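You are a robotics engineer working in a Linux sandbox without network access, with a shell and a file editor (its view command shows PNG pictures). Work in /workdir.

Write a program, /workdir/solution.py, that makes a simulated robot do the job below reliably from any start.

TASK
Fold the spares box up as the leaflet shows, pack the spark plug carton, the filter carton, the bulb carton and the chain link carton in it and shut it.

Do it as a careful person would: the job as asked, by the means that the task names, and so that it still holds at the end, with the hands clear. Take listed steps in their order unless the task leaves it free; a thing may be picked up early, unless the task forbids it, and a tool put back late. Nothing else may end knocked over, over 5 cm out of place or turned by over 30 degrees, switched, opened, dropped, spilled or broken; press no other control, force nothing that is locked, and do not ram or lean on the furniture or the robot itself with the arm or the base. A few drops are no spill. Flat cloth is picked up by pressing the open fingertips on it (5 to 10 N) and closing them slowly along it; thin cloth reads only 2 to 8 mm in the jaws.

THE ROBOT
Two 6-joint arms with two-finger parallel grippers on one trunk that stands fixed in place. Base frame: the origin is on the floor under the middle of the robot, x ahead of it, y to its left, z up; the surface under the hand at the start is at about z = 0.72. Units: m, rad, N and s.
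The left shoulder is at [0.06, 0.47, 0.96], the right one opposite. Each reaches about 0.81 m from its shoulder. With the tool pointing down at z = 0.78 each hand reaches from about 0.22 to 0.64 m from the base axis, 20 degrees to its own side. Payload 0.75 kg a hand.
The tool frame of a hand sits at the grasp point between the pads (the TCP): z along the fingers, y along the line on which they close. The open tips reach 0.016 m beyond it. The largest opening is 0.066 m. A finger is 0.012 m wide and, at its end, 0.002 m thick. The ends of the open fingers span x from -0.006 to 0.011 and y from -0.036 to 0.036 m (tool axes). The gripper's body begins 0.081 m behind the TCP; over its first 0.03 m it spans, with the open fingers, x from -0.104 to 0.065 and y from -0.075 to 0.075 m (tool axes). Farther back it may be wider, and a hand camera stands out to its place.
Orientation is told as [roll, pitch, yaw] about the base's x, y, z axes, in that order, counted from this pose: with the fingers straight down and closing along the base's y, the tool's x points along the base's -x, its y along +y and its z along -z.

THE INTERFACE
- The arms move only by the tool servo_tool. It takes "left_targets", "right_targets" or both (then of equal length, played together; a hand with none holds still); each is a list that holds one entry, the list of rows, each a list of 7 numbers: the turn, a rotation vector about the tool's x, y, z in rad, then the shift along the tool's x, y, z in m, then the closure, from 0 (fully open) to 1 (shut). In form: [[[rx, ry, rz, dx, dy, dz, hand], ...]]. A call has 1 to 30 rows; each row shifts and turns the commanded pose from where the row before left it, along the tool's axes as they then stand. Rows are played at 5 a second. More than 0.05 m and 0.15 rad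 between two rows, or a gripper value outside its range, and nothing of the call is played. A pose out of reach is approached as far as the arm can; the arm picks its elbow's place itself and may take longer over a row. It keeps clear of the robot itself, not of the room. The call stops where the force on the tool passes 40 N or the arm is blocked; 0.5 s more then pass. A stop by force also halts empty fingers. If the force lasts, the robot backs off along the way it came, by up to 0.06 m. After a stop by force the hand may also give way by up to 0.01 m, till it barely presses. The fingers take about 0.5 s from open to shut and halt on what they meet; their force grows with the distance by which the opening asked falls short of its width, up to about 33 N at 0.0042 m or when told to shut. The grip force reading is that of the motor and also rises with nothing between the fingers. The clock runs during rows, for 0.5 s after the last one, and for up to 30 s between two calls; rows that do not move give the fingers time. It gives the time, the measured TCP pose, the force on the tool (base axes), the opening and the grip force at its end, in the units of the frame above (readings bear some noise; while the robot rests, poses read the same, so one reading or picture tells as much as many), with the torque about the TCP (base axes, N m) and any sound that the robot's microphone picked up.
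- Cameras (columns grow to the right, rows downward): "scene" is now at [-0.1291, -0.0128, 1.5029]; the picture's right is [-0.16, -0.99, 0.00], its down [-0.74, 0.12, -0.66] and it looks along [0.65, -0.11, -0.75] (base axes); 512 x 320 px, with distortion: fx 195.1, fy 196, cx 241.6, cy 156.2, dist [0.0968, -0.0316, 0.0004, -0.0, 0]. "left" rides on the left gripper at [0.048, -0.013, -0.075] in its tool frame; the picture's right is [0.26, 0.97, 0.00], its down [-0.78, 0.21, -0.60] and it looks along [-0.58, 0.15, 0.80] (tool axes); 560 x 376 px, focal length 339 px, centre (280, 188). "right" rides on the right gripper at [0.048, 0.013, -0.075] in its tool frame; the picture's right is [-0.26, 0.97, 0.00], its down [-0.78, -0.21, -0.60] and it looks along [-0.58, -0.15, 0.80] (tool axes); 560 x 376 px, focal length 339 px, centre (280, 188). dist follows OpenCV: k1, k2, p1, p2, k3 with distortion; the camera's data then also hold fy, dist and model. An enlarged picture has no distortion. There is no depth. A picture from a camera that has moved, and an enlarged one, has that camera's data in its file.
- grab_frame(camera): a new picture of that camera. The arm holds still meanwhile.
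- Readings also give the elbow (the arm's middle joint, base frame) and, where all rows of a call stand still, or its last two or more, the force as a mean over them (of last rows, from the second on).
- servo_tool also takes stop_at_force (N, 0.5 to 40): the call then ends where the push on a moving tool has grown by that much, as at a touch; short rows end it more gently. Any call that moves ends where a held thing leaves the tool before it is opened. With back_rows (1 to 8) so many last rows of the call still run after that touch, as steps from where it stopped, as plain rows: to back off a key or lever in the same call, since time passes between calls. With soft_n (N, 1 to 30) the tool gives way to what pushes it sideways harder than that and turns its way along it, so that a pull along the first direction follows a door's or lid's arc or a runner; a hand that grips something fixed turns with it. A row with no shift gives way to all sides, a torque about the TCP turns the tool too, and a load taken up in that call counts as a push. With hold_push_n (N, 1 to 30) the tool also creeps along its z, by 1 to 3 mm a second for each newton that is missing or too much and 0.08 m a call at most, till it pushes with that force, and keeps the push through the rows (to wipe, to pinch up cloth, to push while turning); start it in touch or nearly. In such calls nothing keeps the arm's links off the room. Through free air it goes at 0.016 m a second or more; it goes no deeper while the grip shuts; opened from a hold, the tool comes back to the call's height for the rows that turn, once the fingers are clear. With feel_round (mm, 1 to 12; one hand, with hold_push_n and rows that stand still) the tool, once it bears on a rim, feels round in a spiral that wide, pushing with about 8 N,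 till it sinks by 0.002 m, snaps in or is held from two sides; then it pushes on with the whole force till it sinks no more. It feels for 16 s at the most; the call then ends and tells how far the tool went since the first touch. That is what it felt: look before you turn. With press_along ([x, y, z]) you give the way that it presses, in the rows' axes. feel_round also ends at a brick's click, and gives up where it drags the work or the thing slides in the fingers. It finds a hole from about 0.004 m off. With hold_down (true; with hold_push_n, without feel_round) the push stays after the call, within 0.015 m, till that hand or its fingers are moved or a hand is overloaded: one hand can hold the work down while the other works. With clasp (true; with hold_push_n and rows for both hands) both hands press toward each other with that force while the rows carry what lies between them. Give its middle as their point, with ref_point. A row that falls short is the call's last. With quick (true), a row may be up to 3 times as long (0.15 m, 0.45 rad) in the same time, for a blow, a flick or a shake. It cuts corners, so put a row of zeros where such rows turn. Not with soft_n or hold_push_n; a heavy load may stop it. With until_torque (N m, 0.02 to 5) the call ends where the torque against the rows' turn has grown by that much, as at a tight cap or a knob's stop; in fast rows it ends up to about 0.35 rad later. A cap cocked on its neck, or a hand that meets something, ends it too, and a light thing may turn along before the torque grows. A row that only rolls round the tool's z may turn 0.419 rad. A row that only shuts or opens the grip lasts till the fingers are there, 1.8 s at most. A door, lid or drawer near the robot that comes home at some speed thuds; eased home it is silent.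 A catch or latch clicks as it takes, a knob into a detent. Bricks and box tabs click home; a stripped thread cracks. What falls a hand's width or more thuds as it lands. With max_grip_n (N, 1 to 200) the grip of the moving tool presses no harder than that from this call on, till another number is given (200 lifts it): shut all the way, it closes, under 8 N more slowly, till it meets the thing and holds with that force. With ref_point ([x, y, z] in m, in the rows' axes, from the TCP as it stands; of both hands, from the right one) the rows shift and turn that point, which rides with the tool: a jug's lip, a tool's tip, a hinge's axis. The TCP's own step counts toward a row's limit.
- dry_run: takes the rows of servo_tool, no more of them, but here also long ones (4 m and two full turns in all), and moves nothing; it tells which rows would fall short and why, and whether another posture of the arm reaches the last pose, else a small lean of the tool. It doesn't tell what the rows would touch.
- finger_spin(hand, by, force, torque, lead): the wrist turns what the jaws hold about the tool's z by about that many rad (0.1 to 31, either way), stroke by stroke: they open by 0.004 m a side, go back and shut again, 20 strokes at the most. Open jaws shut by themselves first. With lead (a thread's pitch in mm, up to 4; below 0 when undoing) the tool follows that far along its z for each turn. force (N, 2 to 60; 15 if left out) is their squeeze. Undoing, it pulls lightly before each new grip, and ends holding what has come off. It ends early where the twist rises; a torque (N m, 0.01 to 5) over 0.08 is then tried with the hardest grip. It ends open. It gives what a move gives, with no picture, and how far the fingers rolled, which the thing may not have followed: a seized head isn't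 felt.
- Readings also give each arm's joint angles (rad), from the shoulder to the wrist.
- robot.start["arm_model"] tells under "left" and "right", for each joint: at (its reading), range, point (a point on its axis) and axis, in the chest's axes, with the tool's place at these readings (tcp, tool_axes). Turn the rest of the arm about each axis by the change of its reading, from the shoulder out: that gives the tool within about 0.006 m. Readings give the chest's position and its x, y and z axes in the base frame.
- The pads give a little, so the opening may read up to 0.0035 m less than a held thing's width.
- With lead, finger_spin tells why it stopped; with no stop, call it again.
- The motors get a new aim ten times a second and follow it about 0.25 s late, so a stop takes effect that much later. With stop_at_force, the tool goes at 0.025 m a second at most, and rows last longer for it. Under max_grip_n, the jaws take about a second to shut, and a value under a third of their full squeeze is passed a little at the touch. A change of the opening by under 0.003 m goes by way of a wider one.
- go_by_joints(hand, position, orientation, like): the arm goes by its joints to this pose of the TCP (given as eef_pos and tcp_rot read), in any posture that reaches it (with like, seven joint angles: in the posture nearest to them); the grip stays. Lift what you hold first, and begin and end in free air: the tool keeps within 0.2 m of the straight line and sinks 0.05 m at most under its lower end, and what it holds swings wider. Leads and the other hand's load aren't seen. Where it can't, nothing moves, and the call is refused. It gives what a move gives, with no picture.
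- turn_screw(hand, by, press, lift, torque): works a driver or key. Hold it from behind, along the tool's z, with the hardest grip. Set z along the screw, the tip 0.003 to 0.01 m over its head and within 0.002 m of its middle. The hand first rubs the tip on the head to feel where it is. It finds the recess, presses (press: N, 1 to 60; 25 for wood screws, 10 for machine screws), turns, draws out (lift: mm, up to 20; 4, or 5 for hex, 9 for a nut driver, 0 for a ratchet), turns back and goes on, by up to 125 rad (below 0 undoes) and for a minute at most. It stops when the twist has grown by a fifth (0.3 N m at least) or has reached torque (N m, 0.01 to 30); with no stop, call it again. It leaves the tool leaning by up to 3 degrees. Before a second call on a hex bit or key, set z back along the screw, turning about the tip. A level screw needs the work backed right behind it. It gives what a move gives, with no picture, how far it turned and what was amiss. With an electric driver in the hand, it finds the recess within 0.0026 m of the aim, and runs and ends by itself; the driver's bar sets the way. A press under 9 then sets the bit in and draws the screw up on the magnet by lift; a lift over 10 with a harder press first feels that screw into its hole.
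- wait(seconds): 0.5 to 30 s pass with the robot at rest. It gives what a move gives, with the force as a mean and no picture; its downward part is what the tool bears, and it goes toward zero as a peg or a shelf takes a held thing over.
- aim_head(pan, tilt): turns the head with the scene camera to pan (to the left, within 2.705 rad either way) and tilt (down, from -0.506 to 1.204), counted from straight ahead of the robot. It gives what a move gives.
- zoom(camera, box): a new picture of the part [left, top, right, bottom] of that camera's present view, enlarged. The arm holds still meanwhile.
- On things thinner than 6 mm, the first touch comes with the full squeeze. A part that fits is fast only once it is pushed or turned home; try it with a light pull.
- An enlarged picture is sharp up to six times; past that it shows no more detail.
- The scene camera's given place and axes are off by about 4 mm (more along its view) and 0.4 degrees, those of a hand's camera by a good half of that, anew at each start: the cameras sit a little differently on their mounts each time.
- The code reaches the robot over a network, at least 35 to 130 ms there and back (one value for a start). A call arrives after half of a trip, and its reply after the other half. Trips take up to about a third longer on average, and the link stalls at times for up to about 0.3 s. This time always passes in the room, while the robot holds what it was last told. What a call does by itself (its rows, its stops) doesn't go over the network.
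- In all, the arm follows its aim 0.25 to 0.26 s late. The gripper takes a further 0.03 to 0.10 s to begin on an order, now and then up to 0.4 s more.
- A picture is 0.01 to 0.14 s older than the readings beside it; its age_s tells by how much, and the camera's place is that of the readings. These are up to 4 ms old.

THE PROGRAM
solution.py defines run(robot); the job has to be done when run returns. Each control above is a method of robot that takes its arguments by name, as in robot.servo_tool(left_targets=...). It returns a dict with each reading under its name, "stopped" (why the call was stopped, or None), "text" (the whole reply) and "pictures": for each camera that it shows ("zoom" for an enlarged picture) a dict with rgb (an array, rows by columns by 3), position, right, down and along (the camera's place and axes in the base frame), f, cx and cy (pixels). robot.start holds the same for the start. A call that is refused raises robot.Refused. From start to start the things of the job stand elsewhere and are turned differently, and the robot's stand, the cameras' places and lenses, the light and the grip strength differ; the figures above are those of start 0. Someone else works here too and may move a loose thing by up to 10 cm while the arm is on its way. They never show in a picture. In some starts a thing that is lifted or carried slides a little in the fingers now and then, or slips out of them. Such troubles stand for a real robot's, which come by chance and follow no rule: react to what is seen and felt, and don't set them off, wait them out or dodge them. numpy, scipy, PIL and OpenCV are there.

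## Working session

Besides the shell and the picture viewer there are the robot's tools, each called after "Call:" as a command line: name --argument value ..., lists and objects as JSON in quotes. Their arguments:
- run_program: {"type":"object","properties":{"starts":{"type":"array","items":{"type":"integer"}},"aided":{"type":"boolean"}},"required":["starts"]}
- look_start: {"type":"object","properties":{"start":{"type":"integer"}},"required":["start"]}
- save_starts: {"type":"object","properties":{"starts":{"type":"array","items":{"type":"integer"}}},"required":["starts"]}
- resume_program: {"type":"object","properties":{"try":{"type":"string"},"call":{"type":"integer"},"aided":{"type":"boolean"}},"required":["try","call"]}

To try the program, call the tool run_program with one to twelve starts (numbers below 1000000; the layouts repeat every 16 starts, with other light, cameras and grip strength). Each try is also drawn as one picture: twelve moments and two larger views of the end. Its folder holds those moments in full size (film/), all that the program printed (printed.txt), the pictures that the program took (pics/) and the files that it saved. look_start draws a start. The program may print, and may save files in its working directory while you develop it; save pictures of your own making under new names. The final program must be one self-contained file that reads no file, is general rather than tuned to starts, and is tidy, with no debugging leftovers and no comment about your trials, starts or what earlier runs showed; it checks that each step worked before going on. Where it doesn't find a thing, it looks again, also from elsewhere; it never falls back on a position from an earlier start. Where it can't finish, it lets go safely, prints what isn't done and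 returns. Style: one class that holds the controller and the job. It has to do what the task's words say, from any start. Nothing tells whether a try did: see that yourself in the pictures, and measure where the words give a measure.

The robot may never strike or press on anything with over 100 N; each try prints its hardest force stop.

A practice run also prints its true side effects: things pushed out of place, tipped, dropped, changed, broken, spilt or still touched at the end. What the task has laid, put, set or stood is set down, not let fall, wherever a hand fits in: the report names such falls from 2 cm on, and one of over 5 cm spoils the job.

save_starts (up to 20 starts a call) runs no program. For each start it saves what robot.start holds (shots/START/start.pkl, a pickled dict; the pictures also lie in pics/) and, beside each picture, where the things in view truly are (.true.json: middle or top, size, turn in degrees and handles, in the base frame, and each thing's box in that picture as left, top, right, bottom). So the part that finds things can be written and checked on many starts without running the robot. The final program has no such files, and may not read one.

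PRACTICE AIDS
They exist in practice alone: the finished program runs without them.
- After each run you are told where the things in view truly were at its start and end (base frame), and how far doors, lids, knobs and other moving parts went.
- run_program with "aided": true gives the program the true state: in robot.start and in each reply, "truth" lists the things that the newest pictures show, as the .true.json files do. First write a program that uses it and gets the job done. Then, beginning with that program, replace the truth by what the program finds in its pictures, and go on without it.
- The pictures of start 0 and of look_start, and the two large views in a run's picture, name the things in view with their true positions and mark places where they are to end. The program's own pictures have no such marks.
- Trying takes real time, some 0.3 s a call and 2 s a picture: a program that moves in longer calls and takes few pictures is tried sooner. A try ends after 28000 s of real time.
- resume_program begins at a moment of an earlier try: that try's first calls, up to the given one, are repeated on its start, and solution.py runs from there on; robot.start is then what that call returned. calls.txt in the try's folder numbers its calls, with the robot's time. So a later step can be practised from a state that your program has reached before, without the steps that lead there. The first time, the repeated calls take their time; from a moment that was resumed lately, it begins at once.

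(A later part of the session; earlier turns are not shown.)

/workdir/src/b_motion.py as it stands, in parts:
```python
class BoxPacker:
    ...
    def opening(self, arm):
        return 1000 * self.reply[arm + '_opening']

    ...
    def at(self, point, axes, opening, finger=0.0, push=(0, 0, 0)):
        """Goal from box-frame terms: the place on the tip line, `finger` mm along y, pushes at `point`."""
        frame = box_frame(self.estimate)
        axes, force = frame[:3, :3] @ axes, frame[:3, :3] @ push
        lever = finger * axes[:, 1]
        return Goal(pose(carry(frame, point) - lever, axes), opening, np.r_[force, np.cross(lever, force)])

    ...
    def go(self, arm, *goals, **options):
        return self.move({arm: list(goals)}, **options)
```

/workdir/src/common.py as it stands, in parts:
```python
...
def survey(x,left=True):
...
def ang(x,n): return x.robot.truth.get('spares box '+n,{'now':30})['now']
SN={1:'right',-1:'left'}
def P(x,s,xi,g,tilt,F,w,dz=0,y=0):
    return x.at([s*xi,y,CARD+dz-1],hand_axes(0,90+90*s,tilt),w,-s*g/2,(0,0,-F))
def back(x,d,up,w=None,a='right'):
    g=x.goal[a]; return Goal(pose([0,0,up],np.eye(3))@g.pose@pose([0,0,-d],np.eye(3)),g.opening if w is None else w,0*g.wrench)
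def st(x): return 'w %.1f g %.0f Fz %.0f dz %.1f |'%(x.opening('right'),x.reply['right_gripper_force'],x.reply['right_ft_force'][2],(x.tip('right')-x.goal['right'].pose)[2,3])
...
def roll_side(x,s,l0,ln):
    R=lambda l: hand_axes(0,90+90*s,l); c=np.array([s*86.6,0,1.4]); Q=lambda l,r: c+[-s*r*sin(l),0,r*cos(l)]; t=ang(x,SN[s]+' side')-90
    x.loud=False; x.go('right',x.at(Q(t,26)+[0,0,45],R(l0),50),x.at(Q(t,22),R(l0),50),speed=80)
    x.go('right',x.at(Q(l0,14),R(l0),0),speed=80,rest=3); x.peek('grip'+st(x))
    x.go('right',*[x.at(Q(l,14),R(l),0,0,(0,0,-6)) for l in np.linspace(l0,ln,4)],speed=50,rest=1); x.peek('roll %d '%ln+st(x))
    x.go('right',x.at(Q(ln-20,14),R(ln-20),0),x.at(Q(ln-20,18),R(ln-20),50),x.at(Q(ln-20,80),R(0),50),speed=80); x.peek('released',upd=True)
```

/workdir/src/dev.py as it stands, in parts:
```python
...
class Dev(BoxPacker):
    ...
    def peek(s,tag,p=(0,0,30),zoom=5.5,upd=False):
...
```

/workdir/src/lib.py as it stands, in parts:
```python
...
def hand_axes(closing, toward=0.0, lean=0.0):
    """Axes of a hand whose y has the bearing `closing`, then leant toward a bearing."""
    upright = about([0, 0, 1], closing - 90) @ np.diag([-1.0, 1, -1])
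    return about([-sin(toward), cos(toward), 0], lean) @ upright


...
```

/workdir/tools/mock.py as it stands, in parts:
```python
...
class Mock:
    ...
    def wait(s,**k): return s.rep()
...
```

```bash
cd /workdir; cat src/c_vision.py src/dev.py src/common.py src/exp.py
```

```text
    # ---- Seeing ----

    def view(self, camera, picture):
        axes = np.stack([picture['right'], picture['down'], picture['along']], 1)
        place = pose(1000 * np.array(picture['position']), Rotation.from_matrix(axes).as_matrix())
        if camera != 'scene':
            place = np.linalg.inv(self.read_tcp(camera)) @ place
        return View(camera, np.asarray(picture['rgb'], np.float32), picture['f'],
                    np.array([picture['cx'], picture['cy']]) - 0.5,
                    {arm: self.read_joints(arm) for arm in ARMS}, place)

    def hand_view(self, arm):
        return self.view(arm, self.robot.grab_frame(camera=arm)['pictures'][arm])

    def scene_view(self, point, zoom):
        """An enlarged scene picture round a point."""
        scene, size = self.scene, self.scene['size']
        ray = np.asarray(point) / 1000 - scene['position']
        flat = np.array([ray @ scene['right'], ray @ scene['down']]) / (ray @ scene['along'])
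        flat *= 1 + scene['dist'][0] * (flat @ flat) + scene['dist'][1] * (flat @ flat) ** 2
        half = size / (2 * zoom)
        middle = np.clip(flat * [scene['f'], scene['fy']] + [scene['cx'], scene['cy']], half, size - half)
        box = np.r_[middle - half, middle + half].tolist()
        return self.view('scene', self.robot.zoom(camera='scene', box=box)['pictures']['zoom'])

    def top_view(self, view, low, high, height, cell):
        """The picture laid on a level plane; rows run along x and columns along y."""
        x, y = np.meshgrid(np.arange(low[0], high[0], cell), np.arange(low[1], high[1], cell), indexing='ij')
        points = np.stack([x, y, np.full_like(x, BENCH_Z + height)], -1)
        return sample(view.rgb, project(view, camera_pose(view, self.estimate), points))

    def match_blank(self, view, middle, reach, yaws):
        """Best match of the flat blank's outline near a place: its score and x, y, yaw."""
        cell, radius = 3.0, 104
        low = np.asarray(middle) - reach - radius * cell
        top = cv2.GaussianBlur(self.top_view(view, low, 2 * np.asarray(middle) - low, CARD, cell), (3, 3), 0.7)
        gx, gy = (np.nan_to_num(np.gradient(np.log(top + 20), axis=k)) for k in (0, 1))
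        energy = (gx * gx + gy * gy).sum(2) + 0.01
        field = np.dstack([(gx * gx - gy * gy).sum(2) / energy, (2 * gx * gy).sum(2) / energy])
        field = cv2.GaussianBlur(field.astype(np.float32), (0, 0), 0.8)
        cut = MARK_BEYOND < 0
        best = (-1.0, None)
        for yaw in yaws:
            cells = np.round(MARK_POINT[cut] @ about([0, 0, 1], yaw).T / cell).astype(int) + radius
            twice = 2 * (bearing(MARK_NORMAL[cut].T) + yaw)
            template = np.zeros((2 * radius + 1, 2 * radius + 1, 2), np.float32)
            template[cells[:, 0], cells[:, 1]] = np.stack([cos(twice), sin(twice)], 1)
            scores = cv2.matchTemplate(field, template, cv2.TM_CCORR) / cut.sum()
            if scores.max() > best[0]:
                best = scores.max(), np.r_[low + cell * (np.array(np.unravel_index(scores.argmax(), scores.shape))
                                                         + radius), yaw]
        return best

    def seen_marks(self, view, estimate):
        """The edge marks that a view should show: their numbers, blank places, pixels and pixel normals."""
        frames, camera = panel_frames(estimate), camera_pose(view, estimate)
        eyes = np.einsum('nji,nj->ni', frames[:, :3, :3], camera[:3, 3] - frames[:, :3, 3])
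        facing = np.sign(eyes[:, 2] - CARD / 2)
        bent = np.einsum('ni,ni->n', frames[MARK_OWNER, :3, 2], frames[MARK_BEYOND, :3, 2]) < 0.8
        numbers = np.flatnonzero((MARK_BEYOND < 0) | bent)
        owners = MARK_OWNER[numbers]
        local = MARK_POINT[numbers] + np.outer(facing[owners], [0, 0, CARD / 2])
        points = on_panels(frames, owners, local)
        seen = np.abs(unit(eyes[owners] - local)[:, 2]) > 0.1
        for k, panel in enumerate(PANELS.values()):
            there = (points - frames[k, :3, 3]) @ frames[k, :3, :3]
            behind = np.flatnonzero(seen & (facing[k] * (there[:, 2] - CARD / 2) < 0) & (MARK_BEYOND[numbers] != k))
            ray = eyes[k] - there[behind]
            seen[behind] = ~within(panel.outline, there[behind] + ray * (CARD / 2 - there[behind, 2:]) / ray[:, 2:])
        pixels = project(view, camera, points)
        seen &= ((pixels > 4) & (pixels < np.array(view.rgb.shape[1::-1]) - 5)).all(1)
        numbers, owners, local, pixels = numbers[seen], owners[seen], local[seen], pixels[seen]
        along, out = (project(view, camera, on_panels(frames, owners, local + way)) - pixels
                      for way in (np.cross(MARK_NORMAL[numbers], [0, 0, 1]), MARK_NORMAL[numbers]))
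        normals = unit(along[:, ::-1] * [1, -1] + 1e-9)
        return numbers, local, pixels, normals * np.sign((normals * out).sum(1))[:, None]

    def find_edges(self, view, estimate, reach):
        """Look for an edge up to `reach` pixels either side of each mark."""
        numbers, local, pixels, normals = self.seen_marks(view, estimate)
        if not len(numbers):
            return numbers, local, pixels, normals
        offsets = np.arange(-reach - 1.5, reach + 1.6, 0.5)
        profile = np.log(sample(view.rgb, pixels[:, None] + offsets[:, None] * normals[:, None]) + 60)
        change = profile[:, 2:] - profile[:, :-2]
        inside = np.isfinite(change).all((1, 2))
        change = np.nan_to_num(change)
        away = (change[..., 0] < 0) | (change[..., 2] > 2 * change[..., 0])
        strength = np.linalg.norm(change, axis=2) * away
        rows, peak = np.arange(len(numbers)), 1 + strength[:, 1:-1].argmax(1)
        before, top, after = (strength[rows, peak + k] for k in (-1, 0, 1))
        shift = offsets[peak + 1] + np.clip((before - after) / np.minimum(4 * (before - 2 * top + after), -1e-6), -0.5, 0.5)
        good = inside & (top > 0.06)
        return numbers[good], local[good], (pixels + shift[:, None] * normals)[good], normals[good]

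    @staticmethod
    def misfit(views, edges, estimate):
        frames = panel_frames(estimate)
        return np.concatenate([
            ((project(view, camera_pose(view, estimate), on_panels(frames, MARK_OWNER[numbers], local)) - pixels)
             * normals).sum(1) for view, (numbers, local, pixels, normals) in zip(views, edges)])

    def adjust(self, views, edges, estimate, prior, spread, scale):
        """Robust least squares on the entries of the estimate that have a spread."""
        free = np.flatnonzero(spread)
        estimate = estimate.copy()
        for _ in range(2):
            misfit = self.misfit(views, edges, estimate)
            slopes = np.stack([(self.misfit(views, edges, estimate + np.eye(ESTIMATE_SIZE)[k] * spread[k] * 1e-3)
                                - misfit) / 1e-3 for k in free], 1)
            off, step = (estimate - prior)[free] / spread[free], np.zeros(len(free))
            for _ in range(6):
                weighted = slopes.T * (0.4 / max(scale, 1) ** 2 / (1 + ((misfit + slopes @ step) / scale) ** 2))
                step = -np.linalg.solve(weighted @ slopes + np.eye(len(free)), weighted @ misfit + off)
            estimate[free] += step * spread[free]
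        return estimate

    def fit(self, views, prior, spread, reaches=(8, 5, 3, 2)):
        estimate = prior
        for reach in reaches:
            edges = [self.find_edges(view, estimate, reach) for view in views]
            estimate = self.adjust(views, edges, estimate, prior, spread, reach / 4)
        return estimate, edges

    def blank_edges(self, view):
        """The flat blank's edges in a view whose camera may be far from where it is thought to be."""
        guess, spread = self.estimate.copy(), np.zeros(ESTIMATE_SIZE)
        guess[PLACE] = self.match_blank(view, guess[:2], 36, guess[2] + np.arange(-8, 8.1, 1))[1]
        spread[MOUNT[view.camera]] = [0.05] * 3 + [10] * 3
        return self.fit([view], guess, spread, (12, 8, 5, 3, 2))[1][0]

    def find_blank(self):
        """Find the flat blank with the scene camera."""
        view = self.scene_view([380, -180, BENCH_Z], 2.6)
        score, self.estimate[PLACE] = self.match_blank(view, [380, -180], 230, np.arange(0, 360, 2.0))
        return score

    def calibrate(self, views):
        """Work out joint offsets, camera mounts and the blank's place from views of the flat blank."""
        edges = [self.blank_edges(view) for view in views]
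        prior, spread = np.zeros(ESTIMATE_SIZE), np.zeros(ESTIMATE_SIZE)
        prior[PLACE], spread[PLACE] = self.estimate[PLACE], [30, 30, 5]
        spread[MOUNT['scene']] = [0.007] * 3 + [4, 4, 8]
        for arm in ARMS:
            spread[OFFSETS[arm]] = [0.005, 0.005, 0.007, 0.03, 0.03, 0.04]
            spread[MOUNT[arm]] = [0.004] * 3 + [2.2] * 3
        for scale in (20, 4, 1, 0.5):
            self.estimate = self.adjust(views, edges, self.estimate, prior, spread, scale)
        return edges


import pickle
np.set_printoptions(precision=1, suppress=True, linewidth=200)
class Spy:
    def __init__(s, robot): s.r=robot; s.start=robot.start; s.Refused=robot.Refused; s.truth={}; s.new={}; s.n=0; s.note(robot.start)
    def note(s,r):
        if r.get('pictures'): s.new={t['name']:t for t in r.get('truth',[])}; s.truth.update(s.new)
    def __getattr__(s,k):
        def f(**a):
            r=getattr(s.r,k)(**a); s.n+=1; s.note(r); return r
        return f
class Dev(BoxPacker):
    def __init__(s, robot):
        s.calls=[]; s.views=[]; s.marks={}; s.tag=''; s.loud=True
        spy=Spy(robot)
        if STATE: spy.start=dict(spy.start,pictures={'scene':{'rgb':np.zeros((1,1))}})
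        super().__init__(spy)
    def servo(s,**a):
        super().servo(**a); r=s.reply
        s.calls.append(dict(tag=s.tag,n=s.robot.n,arms=[k for k in ARMS if k+'_targets' in a],r={k:v for k,v in r.items() if k not in('pictures','truth')},sent=dict(s.sent),aim=dict(s.aim),trend=dict(s.trend),goal={k:tuple(g) for k,g in s.goal.items()}))
        snd=[l for l in r['text'].split('\n') if 'sound' in l.lower() or 'heard' in l or 'click' in l or 'thud' in l]
        if snd: print('   SOUND',snd)
        if r['stopped']: print('   STOP',r['stopped'])
    def move(s,paths,**k):
        ok=super().move(paths,**k)
        if s.loud:
            for a in paths: s.show(a)
        return ok
    def show(s,a):
        B=box_frame(s.estimate)[:3,:3]; g=s.goal[a]; T=s.tip(a)
        print('   ',s.robot.n,a[0],'err',B.T@(T-g.pose)[:3,3],'rot',np.degrees(B.T@g.pose[:3,:3]@step_between(g.pose,T)[0]),'F',B.T@s.reply[a+'_ft_force'],'w %.1f g %.0f'%(s.opening(a),s.reply[a+'_gripper_force']))
    def view(s,camera,picture):
        v=super().view(camera,picture)
        s.views.append(dict(tag=s.tag,n=s.robot.n,view=tuple(v._replace(rgb=v.rgb.astype('uint8'))),truth=s.robot.new,est=s.estimate.copy(),w={a:s.opening(a) for a in ARMS})); return v
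    def peek(s,tag,p=(0,0,30),zoom=5.5,upd=False):
        s.tag=tag; s.scene_view(carry(box_frame(s.estimate),p),zoom); t=s.robot.new; b=t.get('spares box'); d=''
        if b:
            tr=np.r_[1000*np.array(b['centre'][:2]),b['yaw']]
            if not hasattr(s,'t0'): s.t0=s.estimate[PLACE]-tr
            e=tr+s.t0-s.estimate[PLACE]; e[2]=(e[2]+180)%360-180
            d='moved %s tilt %s'%(np.r_[box_frame(s.estimate)[:2,:2].T@e[:2],e[2]],b['tilt'])
            if upd and abs(e).max()>.5: s.estimate[PLACE]+=e
        print('#',s.robot.n,tag,d,' '.join('%s=%.0f'%(''.join(w[0] for w in n.split()[2:]),x['now']) for n,x in sorted(t.items()) if 'now' in x and abs(x['now'])>0.5))
        s.mark()
    def mark(s):
        d={k:v for k,v in vars(s).items() if k not in('robot','reply','calls','views','marks')}; d['goal']={k:tuple(g) for k,g in s.goal.items()}
        s.marks[s.robot.n]=pickle.dumps((d,s.robot.truth,s.robot.n))
    def restore(s,b):
        d,s.robot.truth,s.robot.n=pickle.loads(b); d['goal']={k:Goal(*g) for k,g in d['goal'].items()}; vars(s).update(d)
    def save(s): pickle.dump(dict(marks=s.marks,calls=s.calls,views=s.views,est=s.estimate),open('log.pkl','wb'))
def run(robot):
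    x=Dev(robot)
    if STATE: x.restore(__import__('base64').b64decode(STATE))
    try: experiment(x)
    finally: x.save()
def G(p,R,w=OPEN,F=(0,0,0)): return Goal(pose(p,R),w,np.r_[F,0,0,0])
def survey(x,left=True):
    x.loud=False
    x.swing('left',pose([330,400,1000],hand_axes(90))); x.swing('right',pose([330,-580,1020],hand_axes(90)))
    sc=x.find_blank(); B=box_frame(x.estimate); x.tag='cal'
    V=[x.scene_view(carry(B,[0,30,0]),4.5)]
    b=bearing(B[:3,3]-SHOULDER['left'])
    if left:
        for r,db,cl,ln in ((470,0,90,0),(520,8,50,10),(500,-8,130,5)):
            p=SHOULDER['left']+[r*cos(b+db),r*sin(b+db),-70]
            x.go('left',G(p,hand_axes(b+cl,b+180,ln)),rest=1,speed=220); V.append(x.hand_view('left'))
        x.go('left',G([330,400,1000],hand_axes(90)),speed=220)
    for p,cl,tw,ln in (((0,20,170),0,90,10),((-20,30,150),50,180,20),((0,60,170),90,0,0),((40,30,150),130,0,20),((0,20,170),180,90,10)):
        try:
            x.go('right',x.at(p,hand_axes(cl-90,tw,ln),OPEN),rest=1,speed=220); V.append(x.hand_view('right'))
        except Trouble as e: print(e)
    E=x.calibrate(V); e=x.estimate
    print('place',e[:3],[round(float(np.median(abs(x.misfit([v],[k],e)))),2) for v,k in zip(V,E)])
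    x.loud=True
def ang(x,n): return x.robot.truth.get('spares box '+n,{'now':30})['now']
SN={1:'right',-1:'left'}
def P(x,s,xi,g,tilt,F,w,dz=0,y=0):
    return x.at([s*xi,y,CARD+dz-1],hand_axes(0,90+90*s,tilt),w,-s*g/2,(0,0,-F))
def back(x,d,up,w=None,a='right'):
    g=x.goal[a]; return Goal(pose([0,0,up],np.eye(3))@g.pose@pose([0,0,-d],np.eye(3)),g.opening if w is None else w,0*g.wrench)
def st(x): return 'w %.1f g %.0f Fz %.0f dz %.1f |'%(x.opening('right'),x.reply['right_gripper_force'],x.reply['right_ft_force'][2],(x.tip('right')-x.goal['right'].pose)[2,3])
def lift_side(x,s):
    x.loud=False; O=lambda xo,z,F: x.at([s*xo,0,z],hand_axes(0,90+90*s,-8),66,s*33,(0,0,-F))
    for k in range(4):
        x.go('right',O(144,70,0),O(144,20,0))
        x.go('right',O(144,0,0),O(144,0,5),O(129,0,5),P(x,s,65,66,-2.5,10,66),P(x,s,65,66,-2.5,30,66),speed=40)
        x.go('right',P(x,s,75,56,-2.5,30,52),rest=2); a=st(x)
        if x.opening('right')>54: break
        x.go('right',back(x,0,25)); x.peek('miss'+a,upd=True)
    x.go('right',P(x,s,75,56,25,30,52),P(x,s,76,52,27,28,48),P(x,s,76,52,40,24,48),P(x,s,77,50,42,22,44),P(x,s,77,48,54,18,44),speed=45); x.peek('up '+a+st(x))
    x.go('right',P(x,s,77,66,54,0,66,2),P(x,s,77,66,30,0,66,20),P(x,s,77,66,0,0,66,40),speed=80); x.peek('released',upd=True)
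def roll_side(x,s,l0,ln):
    R=lambda l: hand_axes(0,90+90*s,l); c=np.array([s*86.6,0,1.4]); Q=lambda l,r: c+[-s*r*sin(l),0,r*cos(l)]; t=ang(x,SN[s]+' side')-90
    x.loud=False; x.go('right',x.at(Q(t,26)+[0,0,45],R(l0),50),x.at(Q(t,22),R(l0),50),speed=80)
    x.go('right',x.at(Q(l0,14),R(l0),0),speed=80,rest=3); x.peek('grip'+st(x))
    x.go('right',*[x.at(Q(l,14),R(l),0,0,(0,0,-6)) for l in np.linspace(l0,ln,4)],speed=50,rest=1); x.peek('roll %d '%ln+st(x))
    x.go('right',x.at(Q(ln-20,14),R(ln-20),0),x.at(Q(ln-20,18),R(ln-20),50),x.at(Q(ln-20,80),R(0),50),speed=80); x.peek('released',upd=True)
def slit(x,s,F,t0,Gp,y=86):
    x.loud=False; O=lambda xo,z,F: x.at([s*xo,y,z],hand_axes(0,90+90*s,-8),60,s*30,(0,0,-F))
    x.go('right',O(144,30,0),O(144,15,0))
    x.go('right',O(144,0,0),O(144,0,5),O(131,0,5),P(x,s,74,60,t0,10,60,0,y),P(x,s,74,60,t0,F,60,0,y),speed=50)
    x.go('right',P(x,s,89,43,t0,F,34,0,y),rest=3,max_grip_n=Gp); return st(x)
def experiment(x):
    survey(x,False); x.loud=False; x.peek('start'); y=86
    for F,t0,Gp in ((20,-2,200),(12,-2,200),(20,-.5,200),(20,-3.5,200),(20,-2,25)):
      for s in (-1,1):
        a=slit(x,s,F,t0,Gp); x.go('right',P(x,s,89,43,6,F,34,0,y),speed=30); x.peek('s%d F%d t%.1f G%d '%(s,F,t0,Gp)+a+st(x),upd=True)
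        x.go('right',back(x,0,0,48),back(x,0,25,48))
    for s in (-1,1):
        for k in range(3):
            a=slit(x,s,20,-2+k,200); x.go('right',P(x,s,89,43,20,20,34,0,y),speed=30); x.peek(a+st(x),upd=True)
            if x.opening('right')>37: break
            x.go('right',back(x,0,25))
        x.go('right',P(x,s,89,43,53,14,34,1,y),speed=45); x.peek('up '+st(x))
        x.go('right',P(x,s,89,60,53,0,60,2,y),P(x,s,85,66,50,0,66,30,y),P(x,s,85,66,0,0,66,70,y),speed=80); x.peek('released',upd=True)
        if ang(x,SN[s]+' side')<25 and x.reply['text']: continue
        if s<0: roll_side(x,s,-20,10); roll_side(x,s,-10,22)
        else: roll_side(x,s,0,20)
    x.robot.wait(seconds=25); x.peek('later')
```

View /workdir/start0/pics/000_scene.png

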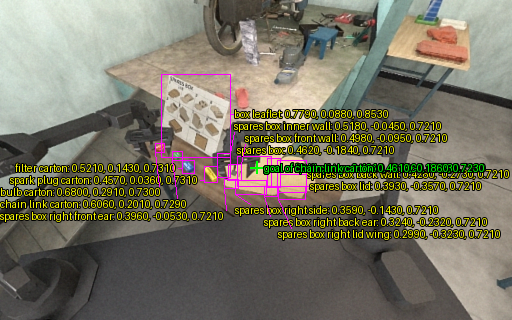

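```bash
cd /workdir; cat tools/build.sh tools/mock.py tools/resume.py tools/show.py tools/ov.py tools/last.sh tools/maps.py tools/starts.py; ls runs pics tmp shots/0; cat shots/8/pics/*scene*.true.json | head -c 5000
```

```text
#!/bin/bash
cd /workdir; cat src/a_geom.py src/b_motion.py src/c_vision.py $(ls src/d_*.py 2>/dev/null) > src/lib.py
cat src/lib.py src/state.py src/dev.py $(ls src/common.py 2>/dev/null) ${1:-src/exp.py} > solution.py
"""Kinematic stand-in for the robot: checks reach and row sizes of solution.py offline."""
import sys,runpy,json,glob,pickle,io,contextlib,os; sys.path.insert(0,'src')
from lib import *
class Mock:
    class Refused(Exception): pass
    def __init__(s,n):
        s.start=pickle.load(open(f'shots/{n}/start.pkl','rb')); b=BoxPacker(s); s.T={a:b.read_tcp(a) for a in ARMS}; s.g={a:0 for a in ARMS}
        tr={}
        for f in glob.glob(f'shots/{n}/pics/*.true.json'):
            for t in json.load(open(f))['things']: tr[t['name']]=t
        s.tr=tr; s.truth=list(tr.values()); s.start['truth']=s.truth; s.t=0; s.qs={a:[b.read_joints(a)] for a in ARMS}
    def rep(s):
        r=dict(s.start,text='',pictures={})
        for a in ARMS:
            T=s.T[a]; q=s.qs[a][-1]*([-1,1,1,-1,1,-1] if a=='left' else 1)
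            r[a+'_eef_pos']=T[:3,3]/1000; r[a+'_tcp_rot']=Rotation.from_matrix(T[:3,:3]@hand_axes(90)).as_euler('xyz'); r[a+'_opening']=max(.002,(1-s.g[a])*.066); r[a+'_mean force']=r[a+'_ft_force']=[0,0,0]
            r[a+'_joint angles']=np.insert(q,2,0)
        return r
    def add(s,a):
        q=solve_arm(a,s.T[a]@pose(TIP,np.eye(3)),s.qs[a][-1][3])
        if q is not None: s.qs[a].append(q)
    def go_by_joints(s,hand,position,orientation):
        s.T[hand]=pose(1000*np.array(position),Rotation.from_euler('xyz',orientation).as_matrix()@hand_axes(90)); s.add(hand); return s.rep()
    def servo_tool(s,**k):
        for a in ARMS:
            R=k.get(a+'_targets',[[]])[0]; assert len(R)<=30
            for r in R:
                assert np.linalg.norm(r[:3])<=.15 and np.linalg.norm(r[3:6])<=.05 and 0<=r[6]<=1,r
                s.T[a]=s.T[a]@pose(1000*np.array(r[3:6]),turn(r[:3])); s.g[a]=r[6]; s.add(a)
        s.t+=.5+.2*max(len(k.get(a+'_targets',[[]])[0]) for a in ARMS)
        return s.rep()
    def wait(s,**k): return s.rep()
    dry_run=wait
    def grab_frame(s,camera,**k): return dict(pictures={camera:s.start['pictures'][camera],'zoom':s.start['pictures'][camera]},truth=s.truth)
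    zoom=grab_frame
if __name__=='__main__':
    m=Mock(int(sys.argv[1])); o=io.StringIO(); g=runpy.run_path('solution.py'); os.chdir('tmp'); D=g['Dev']
    def fb(s): b=m.tr['spares box']; s.estimate[:3]=[1000*b['centre'][0],1000*b['centre'][1],b['yaw']]; return 1
    D.find_blank=fb; D.calibrate=lambda s,v:[]; D.save=lambda s:0
    if g['STATE']:
        d=pickle.loads(__import__('base64').b64decode(g['STATE'])); m.T=dict(d[0]['sent']); m.qs={a:[d[0]['aim'][a]] for a in ARMS}; m.truth=list(d[1].values())
    try:
        with contextlib.redirect_stdout(o): g['run'](m)
    except Exception:
        import traceback; print(o.getvalue()[-300:]); print(traceback.format_exc()[-1100:])
    print('t',m.t,[l for l in o.getvalue().split('\n') if 'cannot' in l])
    for a in ARMS:
        q=np.array(m.qs[a]); print(a,np.round(q.min(0),2).tolist(),np.round(q.max(0),2).tolist())
import sys,glob,pickle,base64
S=None
if sys.argv[1]!='none':
    M=pickle.load(open(glob.glob('runs/'+sys.argv[1]+'*')[0]+'/log.pkl','rb'))['marks']; S=base64.b64encode(M[int(sys.argv[2])]).decode()
open('src/state.py','w').write('STATE=%r\n'%S)
"""show.py FROM TO [cols] [scale] [run] : montage of logged views with call numbers FROM..TO (or a comma list as FROM, TO=0)"""
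import sys,pickle,glob; sys.path.insert(0,'src')
from lib import *
from PIL import Image
a=sys.argv[1:]+[None]*3; R=glob.glob('runs/'+a[4]+'*')[0] if a[4] else sorted(glob.glob('runs/*'))[-1]; cols=int(a[2] or 3); sc=float(a[3] or .8)
L=pickle.load(open(R+'/log.pkl','rb'))['views']
pick=[int(k) for k in a[0].split(',')] if a[1]=='0' else range(int(a[0]),int(a[1])+1)
W,H=int(512*sc),int(320*sc); out=[]
for e in L:
    if e['n'] in pick:
        im=cv2.resize(e['view'][1],(W,H),interpolation=cv2.INTER_AREA if sc<1 else cv2.INTER_CUBIC); t='%d %s'%(e['n'],e['tag'])
        cv2.putText(im,t,(3,14),0,.5,(0,0,0),3); cv2.putText(im,t,(3,14),0,.5,(255,255,0),1); out.append(im)
out+=[0*out[0]]*(-len(out)%cols)
Image.fromarray(np.vstack([np.hstack(out[i:i+cols]) for i in range(0,len(out),cols)])).save('tmp/m.png'); print(R)
import sys,pickle,glob; sys.path.insert(0,'src'); sys.path.insert(0,'tools')
from mock import *
from PIL import Image
np.set_printoptions(precision=1, suppress=True, linewidth=200)
def load(run):
    L=pickle.load(open(glob.glob('runs/'+run+'*')[0]+'/log.pkl','rb'))
    for e in L['views']: v=View(*e['view']); e['view']=v._replace(rgb=v.rgb.astype('f'))
    return L
def draw(v,est,sc=2,w=None):
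    im=cv2.resize(v.rgb.astype('uint8'),None,fx=sc,fy=sc,interpolation=cv2.INTER_CUBIC); C=camera_pose(v,est)
    px=lambda P:np.clip((project(v,C,P)+.5)*sc*16-8,-1e6,1e6).astype(np.int32)
    for F,p in zip(panel_frames(est),PANELS.values()):
        for a,b in zip(p.outline,np.roll(p.outline,1,0)):
            P=carry(F,np.linspace(a,b,12)+[0,0,1.4]); P=P[(P-C[:3,3])@C[:3,2]>10]
            if len(P)>1: cv2.polylines(im,[px(P)],False,(0,80,255),1,cv2.LINE_AA,4)
    for a in (w or {}):
        T=tip_pose(a,v.joints[a]+est[OFFSETS[a]])
        for s in (1,-1): cv2.polylines(im,[px(carry(T,[[-5,s*w[a]/2,0],[5,s*w[a]/2,0],[5,s*(w[a]/2+2),0],[-5,s*(w[a]/2+2),0]]))],True,(0,255,0),1,cv2.LINE_AA,4)
    return im
#!/bin/bash
# usage: last.sh FROM TO [cols] [scale] [run dir] -> montage of pictures of calls FROM..TO in tmp/m.png
cd /workdir; R=${5:-$(ls -d runs/* | sort -V | tail -1)}; echo $R; date
python3 tools/mont.py tmp/m.png ${3:-3} ${4:-1} $(ls $R/pics/*.png | sort -V | awk -F/ -v a=$1 -v b=$2 '{n=$NF+0; if(n>=a&&n<=b)print}')
import sys,json,glob; sys.path.insert(0,'src')
from kin import *
from PIL import Image
def proj(c,P):
    d=P-c['position']; z=d@c['along']; x=d@c['right']/z; y=d@c['down']/z; r2=x*x+y*y; k=1+c['dist'][0]*r2+c['dist'][1]*r2*r2
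    return c['cx']+c['f']*x*k-.5, c['cy']+c['fy']*y*k-.5
S=380; out=[]
for s in range(16):
    c=pickle.load(open(f'shots/{s}/start.pkl','rb'))['pictures']['scene']
    ys,xs=np.meshgrid(0.5-np.arange(int(1.15*S))/S,0.85-np.arange(int(.75*S))/S)
    u,v=proj(c,np.stack([xs,ys,0*xs+.72],-1)); im=cv2.remap(c['rgb'],u.astype('f'),v.astype('f'),cv2.INTER_CUBIC)
    px=lambda x,y:(int((.5-y)*S),int((.85-x)*S))
    for r in (.6,.7): cv2.circle(im,px(.06,.47),int(r*S),(255,0,0),1)
    cv2.circle(im,px(.06,-.47),int(.6*S),(0,0,255),1)
    for x in np.arange(.2,.85,.1):
        for y in np.arange(-.6,.5,.1): cv2.circle(im,px(x,y),2 if abs(y)<.01 else 1,(0,255,0),-1)
    cv2.putText(im,str(s),(5,20),0,.7,(255,255,0),2); out.append(im)
    X=np.arange(.05,.3,.001); u,v=proj(c,np.stack([X,0*X-.2,0*X+.833],-1)); g=cv2.remap(c['rgb'].astype('f'),u[None].astype('f'),v[None].astype('f'),1)[0,:,0]; print(s,X[np.argmax(np.diff(g))].round(3),end='; ')
Image.fromarray(np.vstack([np.hstack(out[i:i+4]) for i in range(0,16,4)])).save('tmp/m.png')
import json,pickle,glob
from PIL import Image
for s in range(16):
    d=pickle.load(open(f'shots/{s}/start.pkl','rb'))
    T={}
    for f in glob.glob(f'shots/{s}/pics/*.true.json'):
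        for t in json.load(open(f))['things']: T[t['name']]=t
    print('==',s,'L',d['left_eef_pos'],'R',d['right_eef_pos'],d['head pan, tilt'], d['pictures']['scene']['position'], d['chest position'])
    for n,t in T.items():
        if 'size' in t and 'centre' in t: print('   ',n,t['centre'],t['size'],t['yaw'])
    print('   ',[n[11:] for n in T if 'moves' in T[n]] if s<3 else '')
    for c in d['pictures']: Image.fromarray(d['pictures'][c]['rgb']).save(f'tmp/s{s:02d}_{c}.png')
pics:

runs:
002_start0
003_start0
004_start0
005_start8
006_start11
007_start11
008_start11
009_start11
010_start11
011_start11
012_start10
013_start11
014_start11
015_start14
015_start8
016_start14
017_start14
018_start14
019_start14
020_start0
021_start8
022_start2

shots/0:
pics
start.pkl

tmp:
cal1.pkl
dry.txt
f00.png
f01.png
f02.png
f03.png
f04.png
f05.png
f06.png
f07.png
f08.png
f09.png
f10.png
f11.png
f12.png
f13.png
f14.png
f15.png
f16.png
f17.png
f18.png
f19.png
f20.png
f21.png
f22.png
f23.png
m.png
m2.png
s00_left.png
s00_right.png
s00_scene.png
s01_left.png
s01_right.png
s01_scene.png
s02_left.png
s02_right.png
s02_scene.png
s03_left.png
s03_right.png
s03_scene.png
s04_left.png
s04_right.png
s04_scene.png
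s05_left.png
s05_right.png
s05_scene.png
s06_left.png
s06_right.png
s06_scene.png
s07_left.png
s07_right.png
s07_scene.png
s08_left.png
s08_right.png
s08_scene.png
s09_left.png
s09_right.png
s09_scene.png
s10_left.png
s10_right.png
s10_scene.png
s11_left.png
s11_right.png
s11_scene.png
s12_left.png
s12_right.png
s12_scene.png
s13_left.png
s13_right.png
s13_scene.png
s14_left.png
s14_right.png
s14_scene.png
s15_left.png
s15_right.png
s15_scene.png
{"time_s": 0.0, "things": [{"name": "spares box", "centre": [0.368, -0.262, 0.721], "size": [0.173, 0.143, 0.003], "yaw": 147.0, "tilt": 0, "foot_top_z": [0.72, 0.723], "box": [258, 184, 304, 230]}, {"name": "spark plug carton", "centre": [0.537, 0.105, 0.731], "size": [0.085, 0.024, 0.022], "yaw": 174.0, "tilt": 0, "foot_top_z": [0.72, 0.742], "box": [188, 175, 195, 193]}, {"name": "spares box inside", "top": [0.367, -0.263, 0.723], "size": [0.146, 0.106], "yaw": 147.0}, {"name": "filter carton", "centre": [0.611, 0.165, 0.731], "size": [0.06, 0.032, 0.022], "yaw": -70.0, "tilt": 0, "foot_top_z": [0.72, 0.742], "box": [171, 167, 187, 180]}, {"name": "bulb carton", "centre": [0.465, 0.058, 0.73], "size": [0.045, 0.028, 0.02], "yaw": -25.0, "tilt": 0, "foot_top_z": [0.72, 0.74], "box": [198, 189, 208, 201]}, {"name": "chain link carton", "centre": [0.577, 0.236, 0.729], "size": [0.04, 0.03, 0.018], "yaw": 66.0, "tilt": 0, "foot_top_z": [0.72, 0.738], "box": [156, 176, 168, 185]}, {"name": "spares box front wall", "centre": [0.42, -0.182, 0.721], "moves": "turns", "axis": [0.83, -0.55, 0.0], "pivot": [0.407, -0.202, 0.721], "now": -0.0, "shut_open": [90.0, 0.0], "box": [246, 181, 271, 216]}, {"name": "spares box right side", "centre": [0.275, -0.201, 0.721], "moves": "turns", "axis": [0.55, 0.83, 0.0], "pivot": [0.295, -0.214, 0.721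], "now": 0.0, "shut_open": [90.0, 0.0], "box": [254, 216, 293, 239]}, {"name": "spares box wall top", "centre": [0.435, -0.159, 0.721], "moves": "turns", "axis": [0.83, -0.55, 0.0], "pivot": [0.434, -0.162, 0.721], "now": -0.0, "shut_open": [90.0, 0.0], "box": [246, 181, 262, 211]}, {"name": "spares box right front ear", "centre": [0.329, -0.12, 0.721], "handles": [[0.345, -0.103, 0.721]], "moves": "turns", "axis": [0.83, -0.55, 0.0], "pivot": [0.312, -0.144, 0.721], "now": -0.0, "shut_open": [90.0, 0.0], "box": [242, 212, 258, 225]}, {"name": "spares box inner wall", "centre": [0.45, -0.137, 0.721], "handles": [[0.459, -0.124, 0.721]], "moves": "turns", "axis": [0.83, -0.55, 0.0], "pivot": [0.437, -0.156, 0.721], "now": 0.0, "shut_open": [90.0, 0.0], "box": [236, 179, 260, 210]}, {"name": "spares box back wall", "centre": [0.315, -0.342, 0.721], "moves": "turns", "axis": [-0.83, 0.55, 0.0], "pivot": [0.328, -0.322, 0.721], "now": -0.0, "shut_open": [90.0, 0.0], "box": [294, 195, 315, 235]}, {"name": "spares box right back ear", "centre": [0.223, -0.281, 0.721], "handles": [[0.215, -0.3, 0.721]], "moves": "turns", "axis": [-0.83, 0.55, 0.0], "pivot": [0.237, -0.258, 0.721], "now": 0.0, "shut_open": [90.0, 0.0], "box": [291, 230, 305, 237]}, {"name": "spares box left side", "centre": [0.46, -0.323, 0.721], "moves": "turns", "axis": [-0.55, -0.83, 0.0], "pivot": [0.44, -0.31, 0.721], "now": 0.0, "shut_open": [90.0, 0.0], "box": [273, 177, 305, 195]}, {"name": "spares box left front ear", "centre": [0.514, -0.241, 0.721], "handles": [[0.518, -0.217, 0.721]], "moves": "turns", "axis": [0.83, -0.55, 0.0], "pivot": [0.498, -0.266, 0.721], "now": -0.0, "shut_open": [90.0, 0.0], "box": [260, 175, 275, 184]}, {"name": "spares box left back ear", "centre": [0.407, -0.402, 0.721],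 "handles": [[0.388, -0.414, 0.721]], "moves": "turns", "axis": [-0.83, 0.55, 0.0], "pivot": [0.423, -0.38, 0.721], "now": 0.0, "shut_open": [90.0, 0.0], "box": [302, 187, 317, 199]}]}
```

```bash
cd /workdir; python3 tools/maps.py >/dev/null; cp tmp/m.png tmp/maps.png; ls runs/002_start0/pics runs/003_start0/pics | head -40; cat runs/020_start0/printed.txt | tail -30
```

```text
runs/002_start0/pics:
000_left.json
000_left.png
000_right.json
000_right.png
000_scene.json
000_scene.png
001_zoom.json
001_zoom.png
002_zoom.json
002_zoom.png
003_zoom.json
003_zoom.png
004_zoom.json
004_zoom.png
005_zoom.json
005_zoom.png
006_zoom.json
006_zoom.png

runs/003_start0/pics:
000_left.json
000_left.png
000_right.json
000_right.png
000_scene.json
000_scene.png
place [ 461.6 -180.4  158.3] [0.11, 0.31, 0.26, 0.48, 0.18, 0.25]
# 15 start moved [0. 0. 0.] tilt 0 
# 20 s-1 w50 F30 t-2.0 y0: w 54.4 g 14 Fz 21 dz 0.4 |w 53.3 g 10 Fz 11 dz 0.7 | moved [0. 0. 0.] tilt 0 fw=1 ls=17
# 26 s1 w50 F30 t-2.0 y0: w 55.0 g 17 Fz 18 dz 0.7 |w 54.1 g 13 Fz 22 dz 0.8 | moved [1.1 2.6 0. ] tilt 0 fw=1 ls=2 rfe=1 rs=18
# 32 s-1 w46 F30 t-2.0 y0: w 46.2 g 0 Fz 19 dz 0.9 |w 45.4 g 0 Fz 10 dz -0.3 | moved [-1.3  0.6  0. ] tilt 0 ls=1 rs=3
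# 38 s1 w46 F30 t-2.0 y0: w 45.8 g 0 Fz 16 dz 2.2 |w 44.6 g 0 Fz 22 dz 0.7 | moved [3.7 1.5 1. ] tilt 0 ls=1 rfe=1 rs=2
# 44 s-1 w54 F30 t-2.0 y0: w 57.4 g 13 Fz 19 dz 1.3 |w 56.6 g 10 Fz 10 dz 0.2 | moved [-2.6  1.2 -2. ] tilt 0 fw=1 ls=20 rs=3
# 50 s1 w54 F30 t-2.0 y0: w 54.6 g 0 Fz 28 dz 1.8 |w 53.3 g 0 Fz 23 dz -0.1 | moved [5. 1. 0.] tilt 0 ls=5 rbe=1 rs=2
# 56 s-1 w48 F20 t-2.0 y0: w 50.9 g 10 Fz 14 dz -0.4 |w 49.9 g 6 Fz 7 dz 0.7 | moved [0. 0. 0.] tilt 0 ls=21 rs=2
# 62 s1 w48 F20 t-2.0 y0: w 47.7 g 0 Fz 13 dz 2.3 |w 47.0 g 0 Fz 17 dz 0.2 | moved [ 2.2 -0.1  0. ] tilt 0 ls=6 rbe=1 rs=2
# 68 s-1 w48 F30 t-4.0 y0: w 51.4 g 10 Fz 20 dz 0.5 |w 50.6 g 7 Fz 12 dz 0.1 | moved [-0.9 -0.4 -1. ] tilt 0 fw=1 ls=24 rs=3
# 74 s1 w48 F30 t-4.0 y0: w 47.7 g 0 Fz 20 dz 4.3 |w 46.7 g 0 Fz 22 dz 0.2 | moved [ 3.6 -0.6  0. ] tilt 0 ls=8 rbe=1 rs=2
# 80 s-1 w48 F30 t-0.5 y0: w 51.5 g 13 Fz 20 dz 0.4 |w 49.4 g 6 Fz 12 dz -0.0 | moved [1.4 1.7 0. ] tilt 0 fw=1 ls=23 rs=3
# 86 s1 w48 F30 t-0.5 y0: w 49.4 g 6 Fz 18 dz 1.2 |w 46.7 g 0 Fz 23 dz 0.6 | moved [5.4 0.2 1. ] tilt 0 ls=9 rbe=1 rfe=1 rs=2
# 92 s-1 w36 F20 t-1.0 y88: w 41.0 g 32 Fz 18 dz -1.4 |w 41.0 g 32 Fz 9 dz -2.5 | moved [ 0.9  0.4 -1. ] tilt 0 lbe=-1 ls=19 rbe=1
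# 98 s1 w36 F20 t-1.0 y88: w 35.5 g 0 Fz 11 dz 1.9 |w 34.7 g 0 Fz 18 dz 0.4 | moved [-0.1 -2.2 -1. ] tilt 0 rfe=1
# 104 s-1 w48 F36 t-3.0 y0: w 48.0 g 0 Fz 22 dz 1.8 |w 47.0 g 0 Fz 13 dz 0.4 | moved [-4.5  0.1  1. ] tilt 0 lbe=1 ls=6 rs=2
# 110 s1 w48 F36 t-3.0 y0: w 52.3 g 15 Fz 19 dz 0.6 |w 51.7 g 12 Fz 27 dz 1.5 | moved [3.7 1.6 0. ] tilt 0 fw=1 ls=6 rfe=1 rs=20
```

View /workdir/tmp/maps.png

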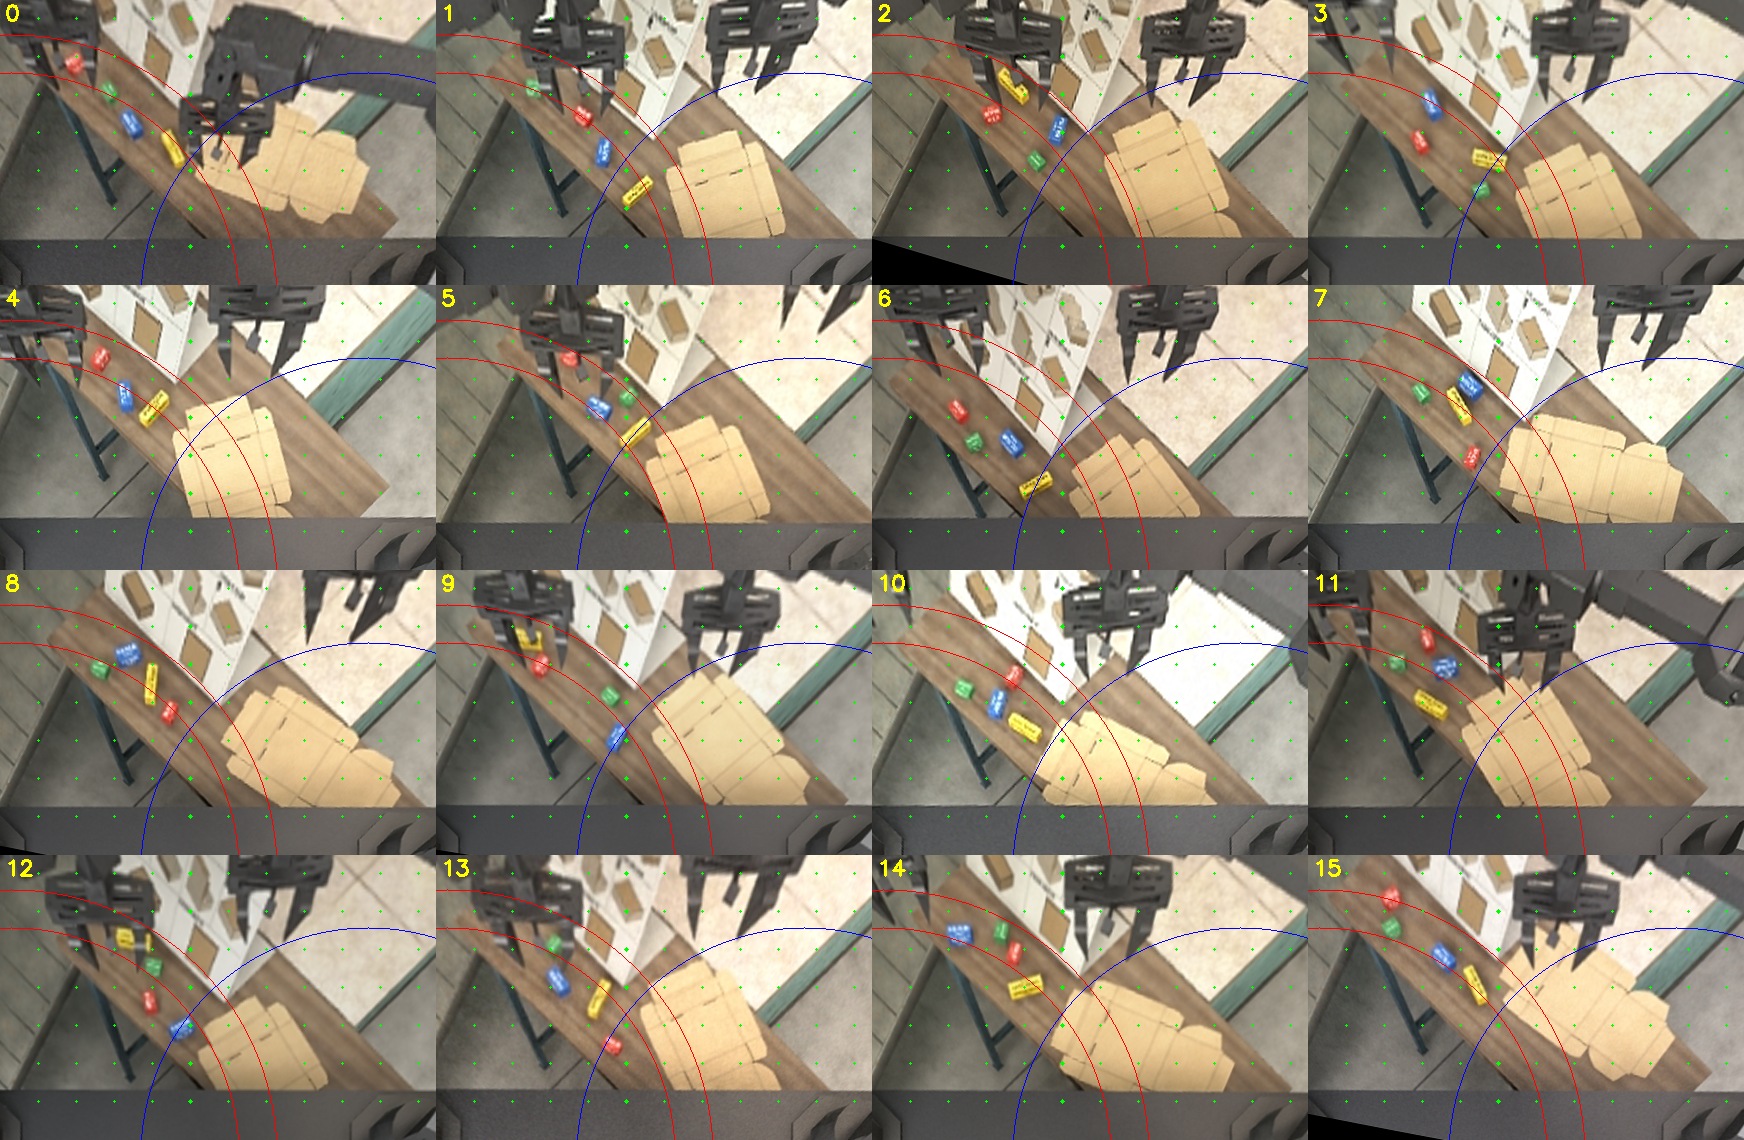

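```bash
cd /workdir; cat > src/exp.py <<'E'
def slit(x,s,F,t0,y=86):
    x.loud=False; O=lambda xo,z,F: x.at([s*xo,y,z],hand_axes(0,90+90*s,-8),60,s*30,(0,0,-F))
    x.go('right',O(144,70,0),O(144,15,0))
    x.go('right',O(144,0,0),O(144,0,5),O(131,0,5),P(x,s,74,60,t0,10,60,0,y),P(x,s,74,60,t0,F,60,0,y),speed=50)
    x.go('right',P(x,s,89,43,t0,F,34,0,y),rest=3); return st(x)
def experiment(x):
    survey(x,False); x.loud=False; x.peek('start'); y=86
    for s in (-1,1):
        for k in range(3):
            a=slit(x,s,22,-2+k); x.go('right',P(x,s,89,43,20,20,34,0,y),speed=30); x.peek(a+st(x),upd=True)
            if x.opening('right')>37: break
            x.go('right',back(x,0,25))
        else: continue
        x.go('right',P(x,s,89,43,53,14,34,1,y),speed=45); x.peek('up '+st(x))
        x.go('right',P(x,s,89,60,53,0,60,2,y),P(x,s,85,66,50,0,66,30,y),P(x,s,85,66,0,0,66,70,y),speed=80); x.peek('released',upd=True)
        if ang(x,SN[s]+' side')<25 and x.reply['text']: continue
        if s<0: roll_side(x,s,-20,10); roll_side(x,s,-10,22)
        else: roll_side(x,s,0,20)
    x.robot.wait(seconds=25); x.peek('later')
E
python3 tools/resume.py none; tools/build.sh; python3 tools/mock.py 8
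```

```text
t 67.49999999999997 []
left [-0.25, -0.24, 1.26, 0.0, 1.4, -0.25] [0.68, 0.39, 1.98, 0.0, 1.52, 0.68]
right [-0.38, -0.26, 1.49, -0.88, 0.33, -2.1] [1.0, 0.57, 2.46, 0.6, 1.57, 1.04]
```

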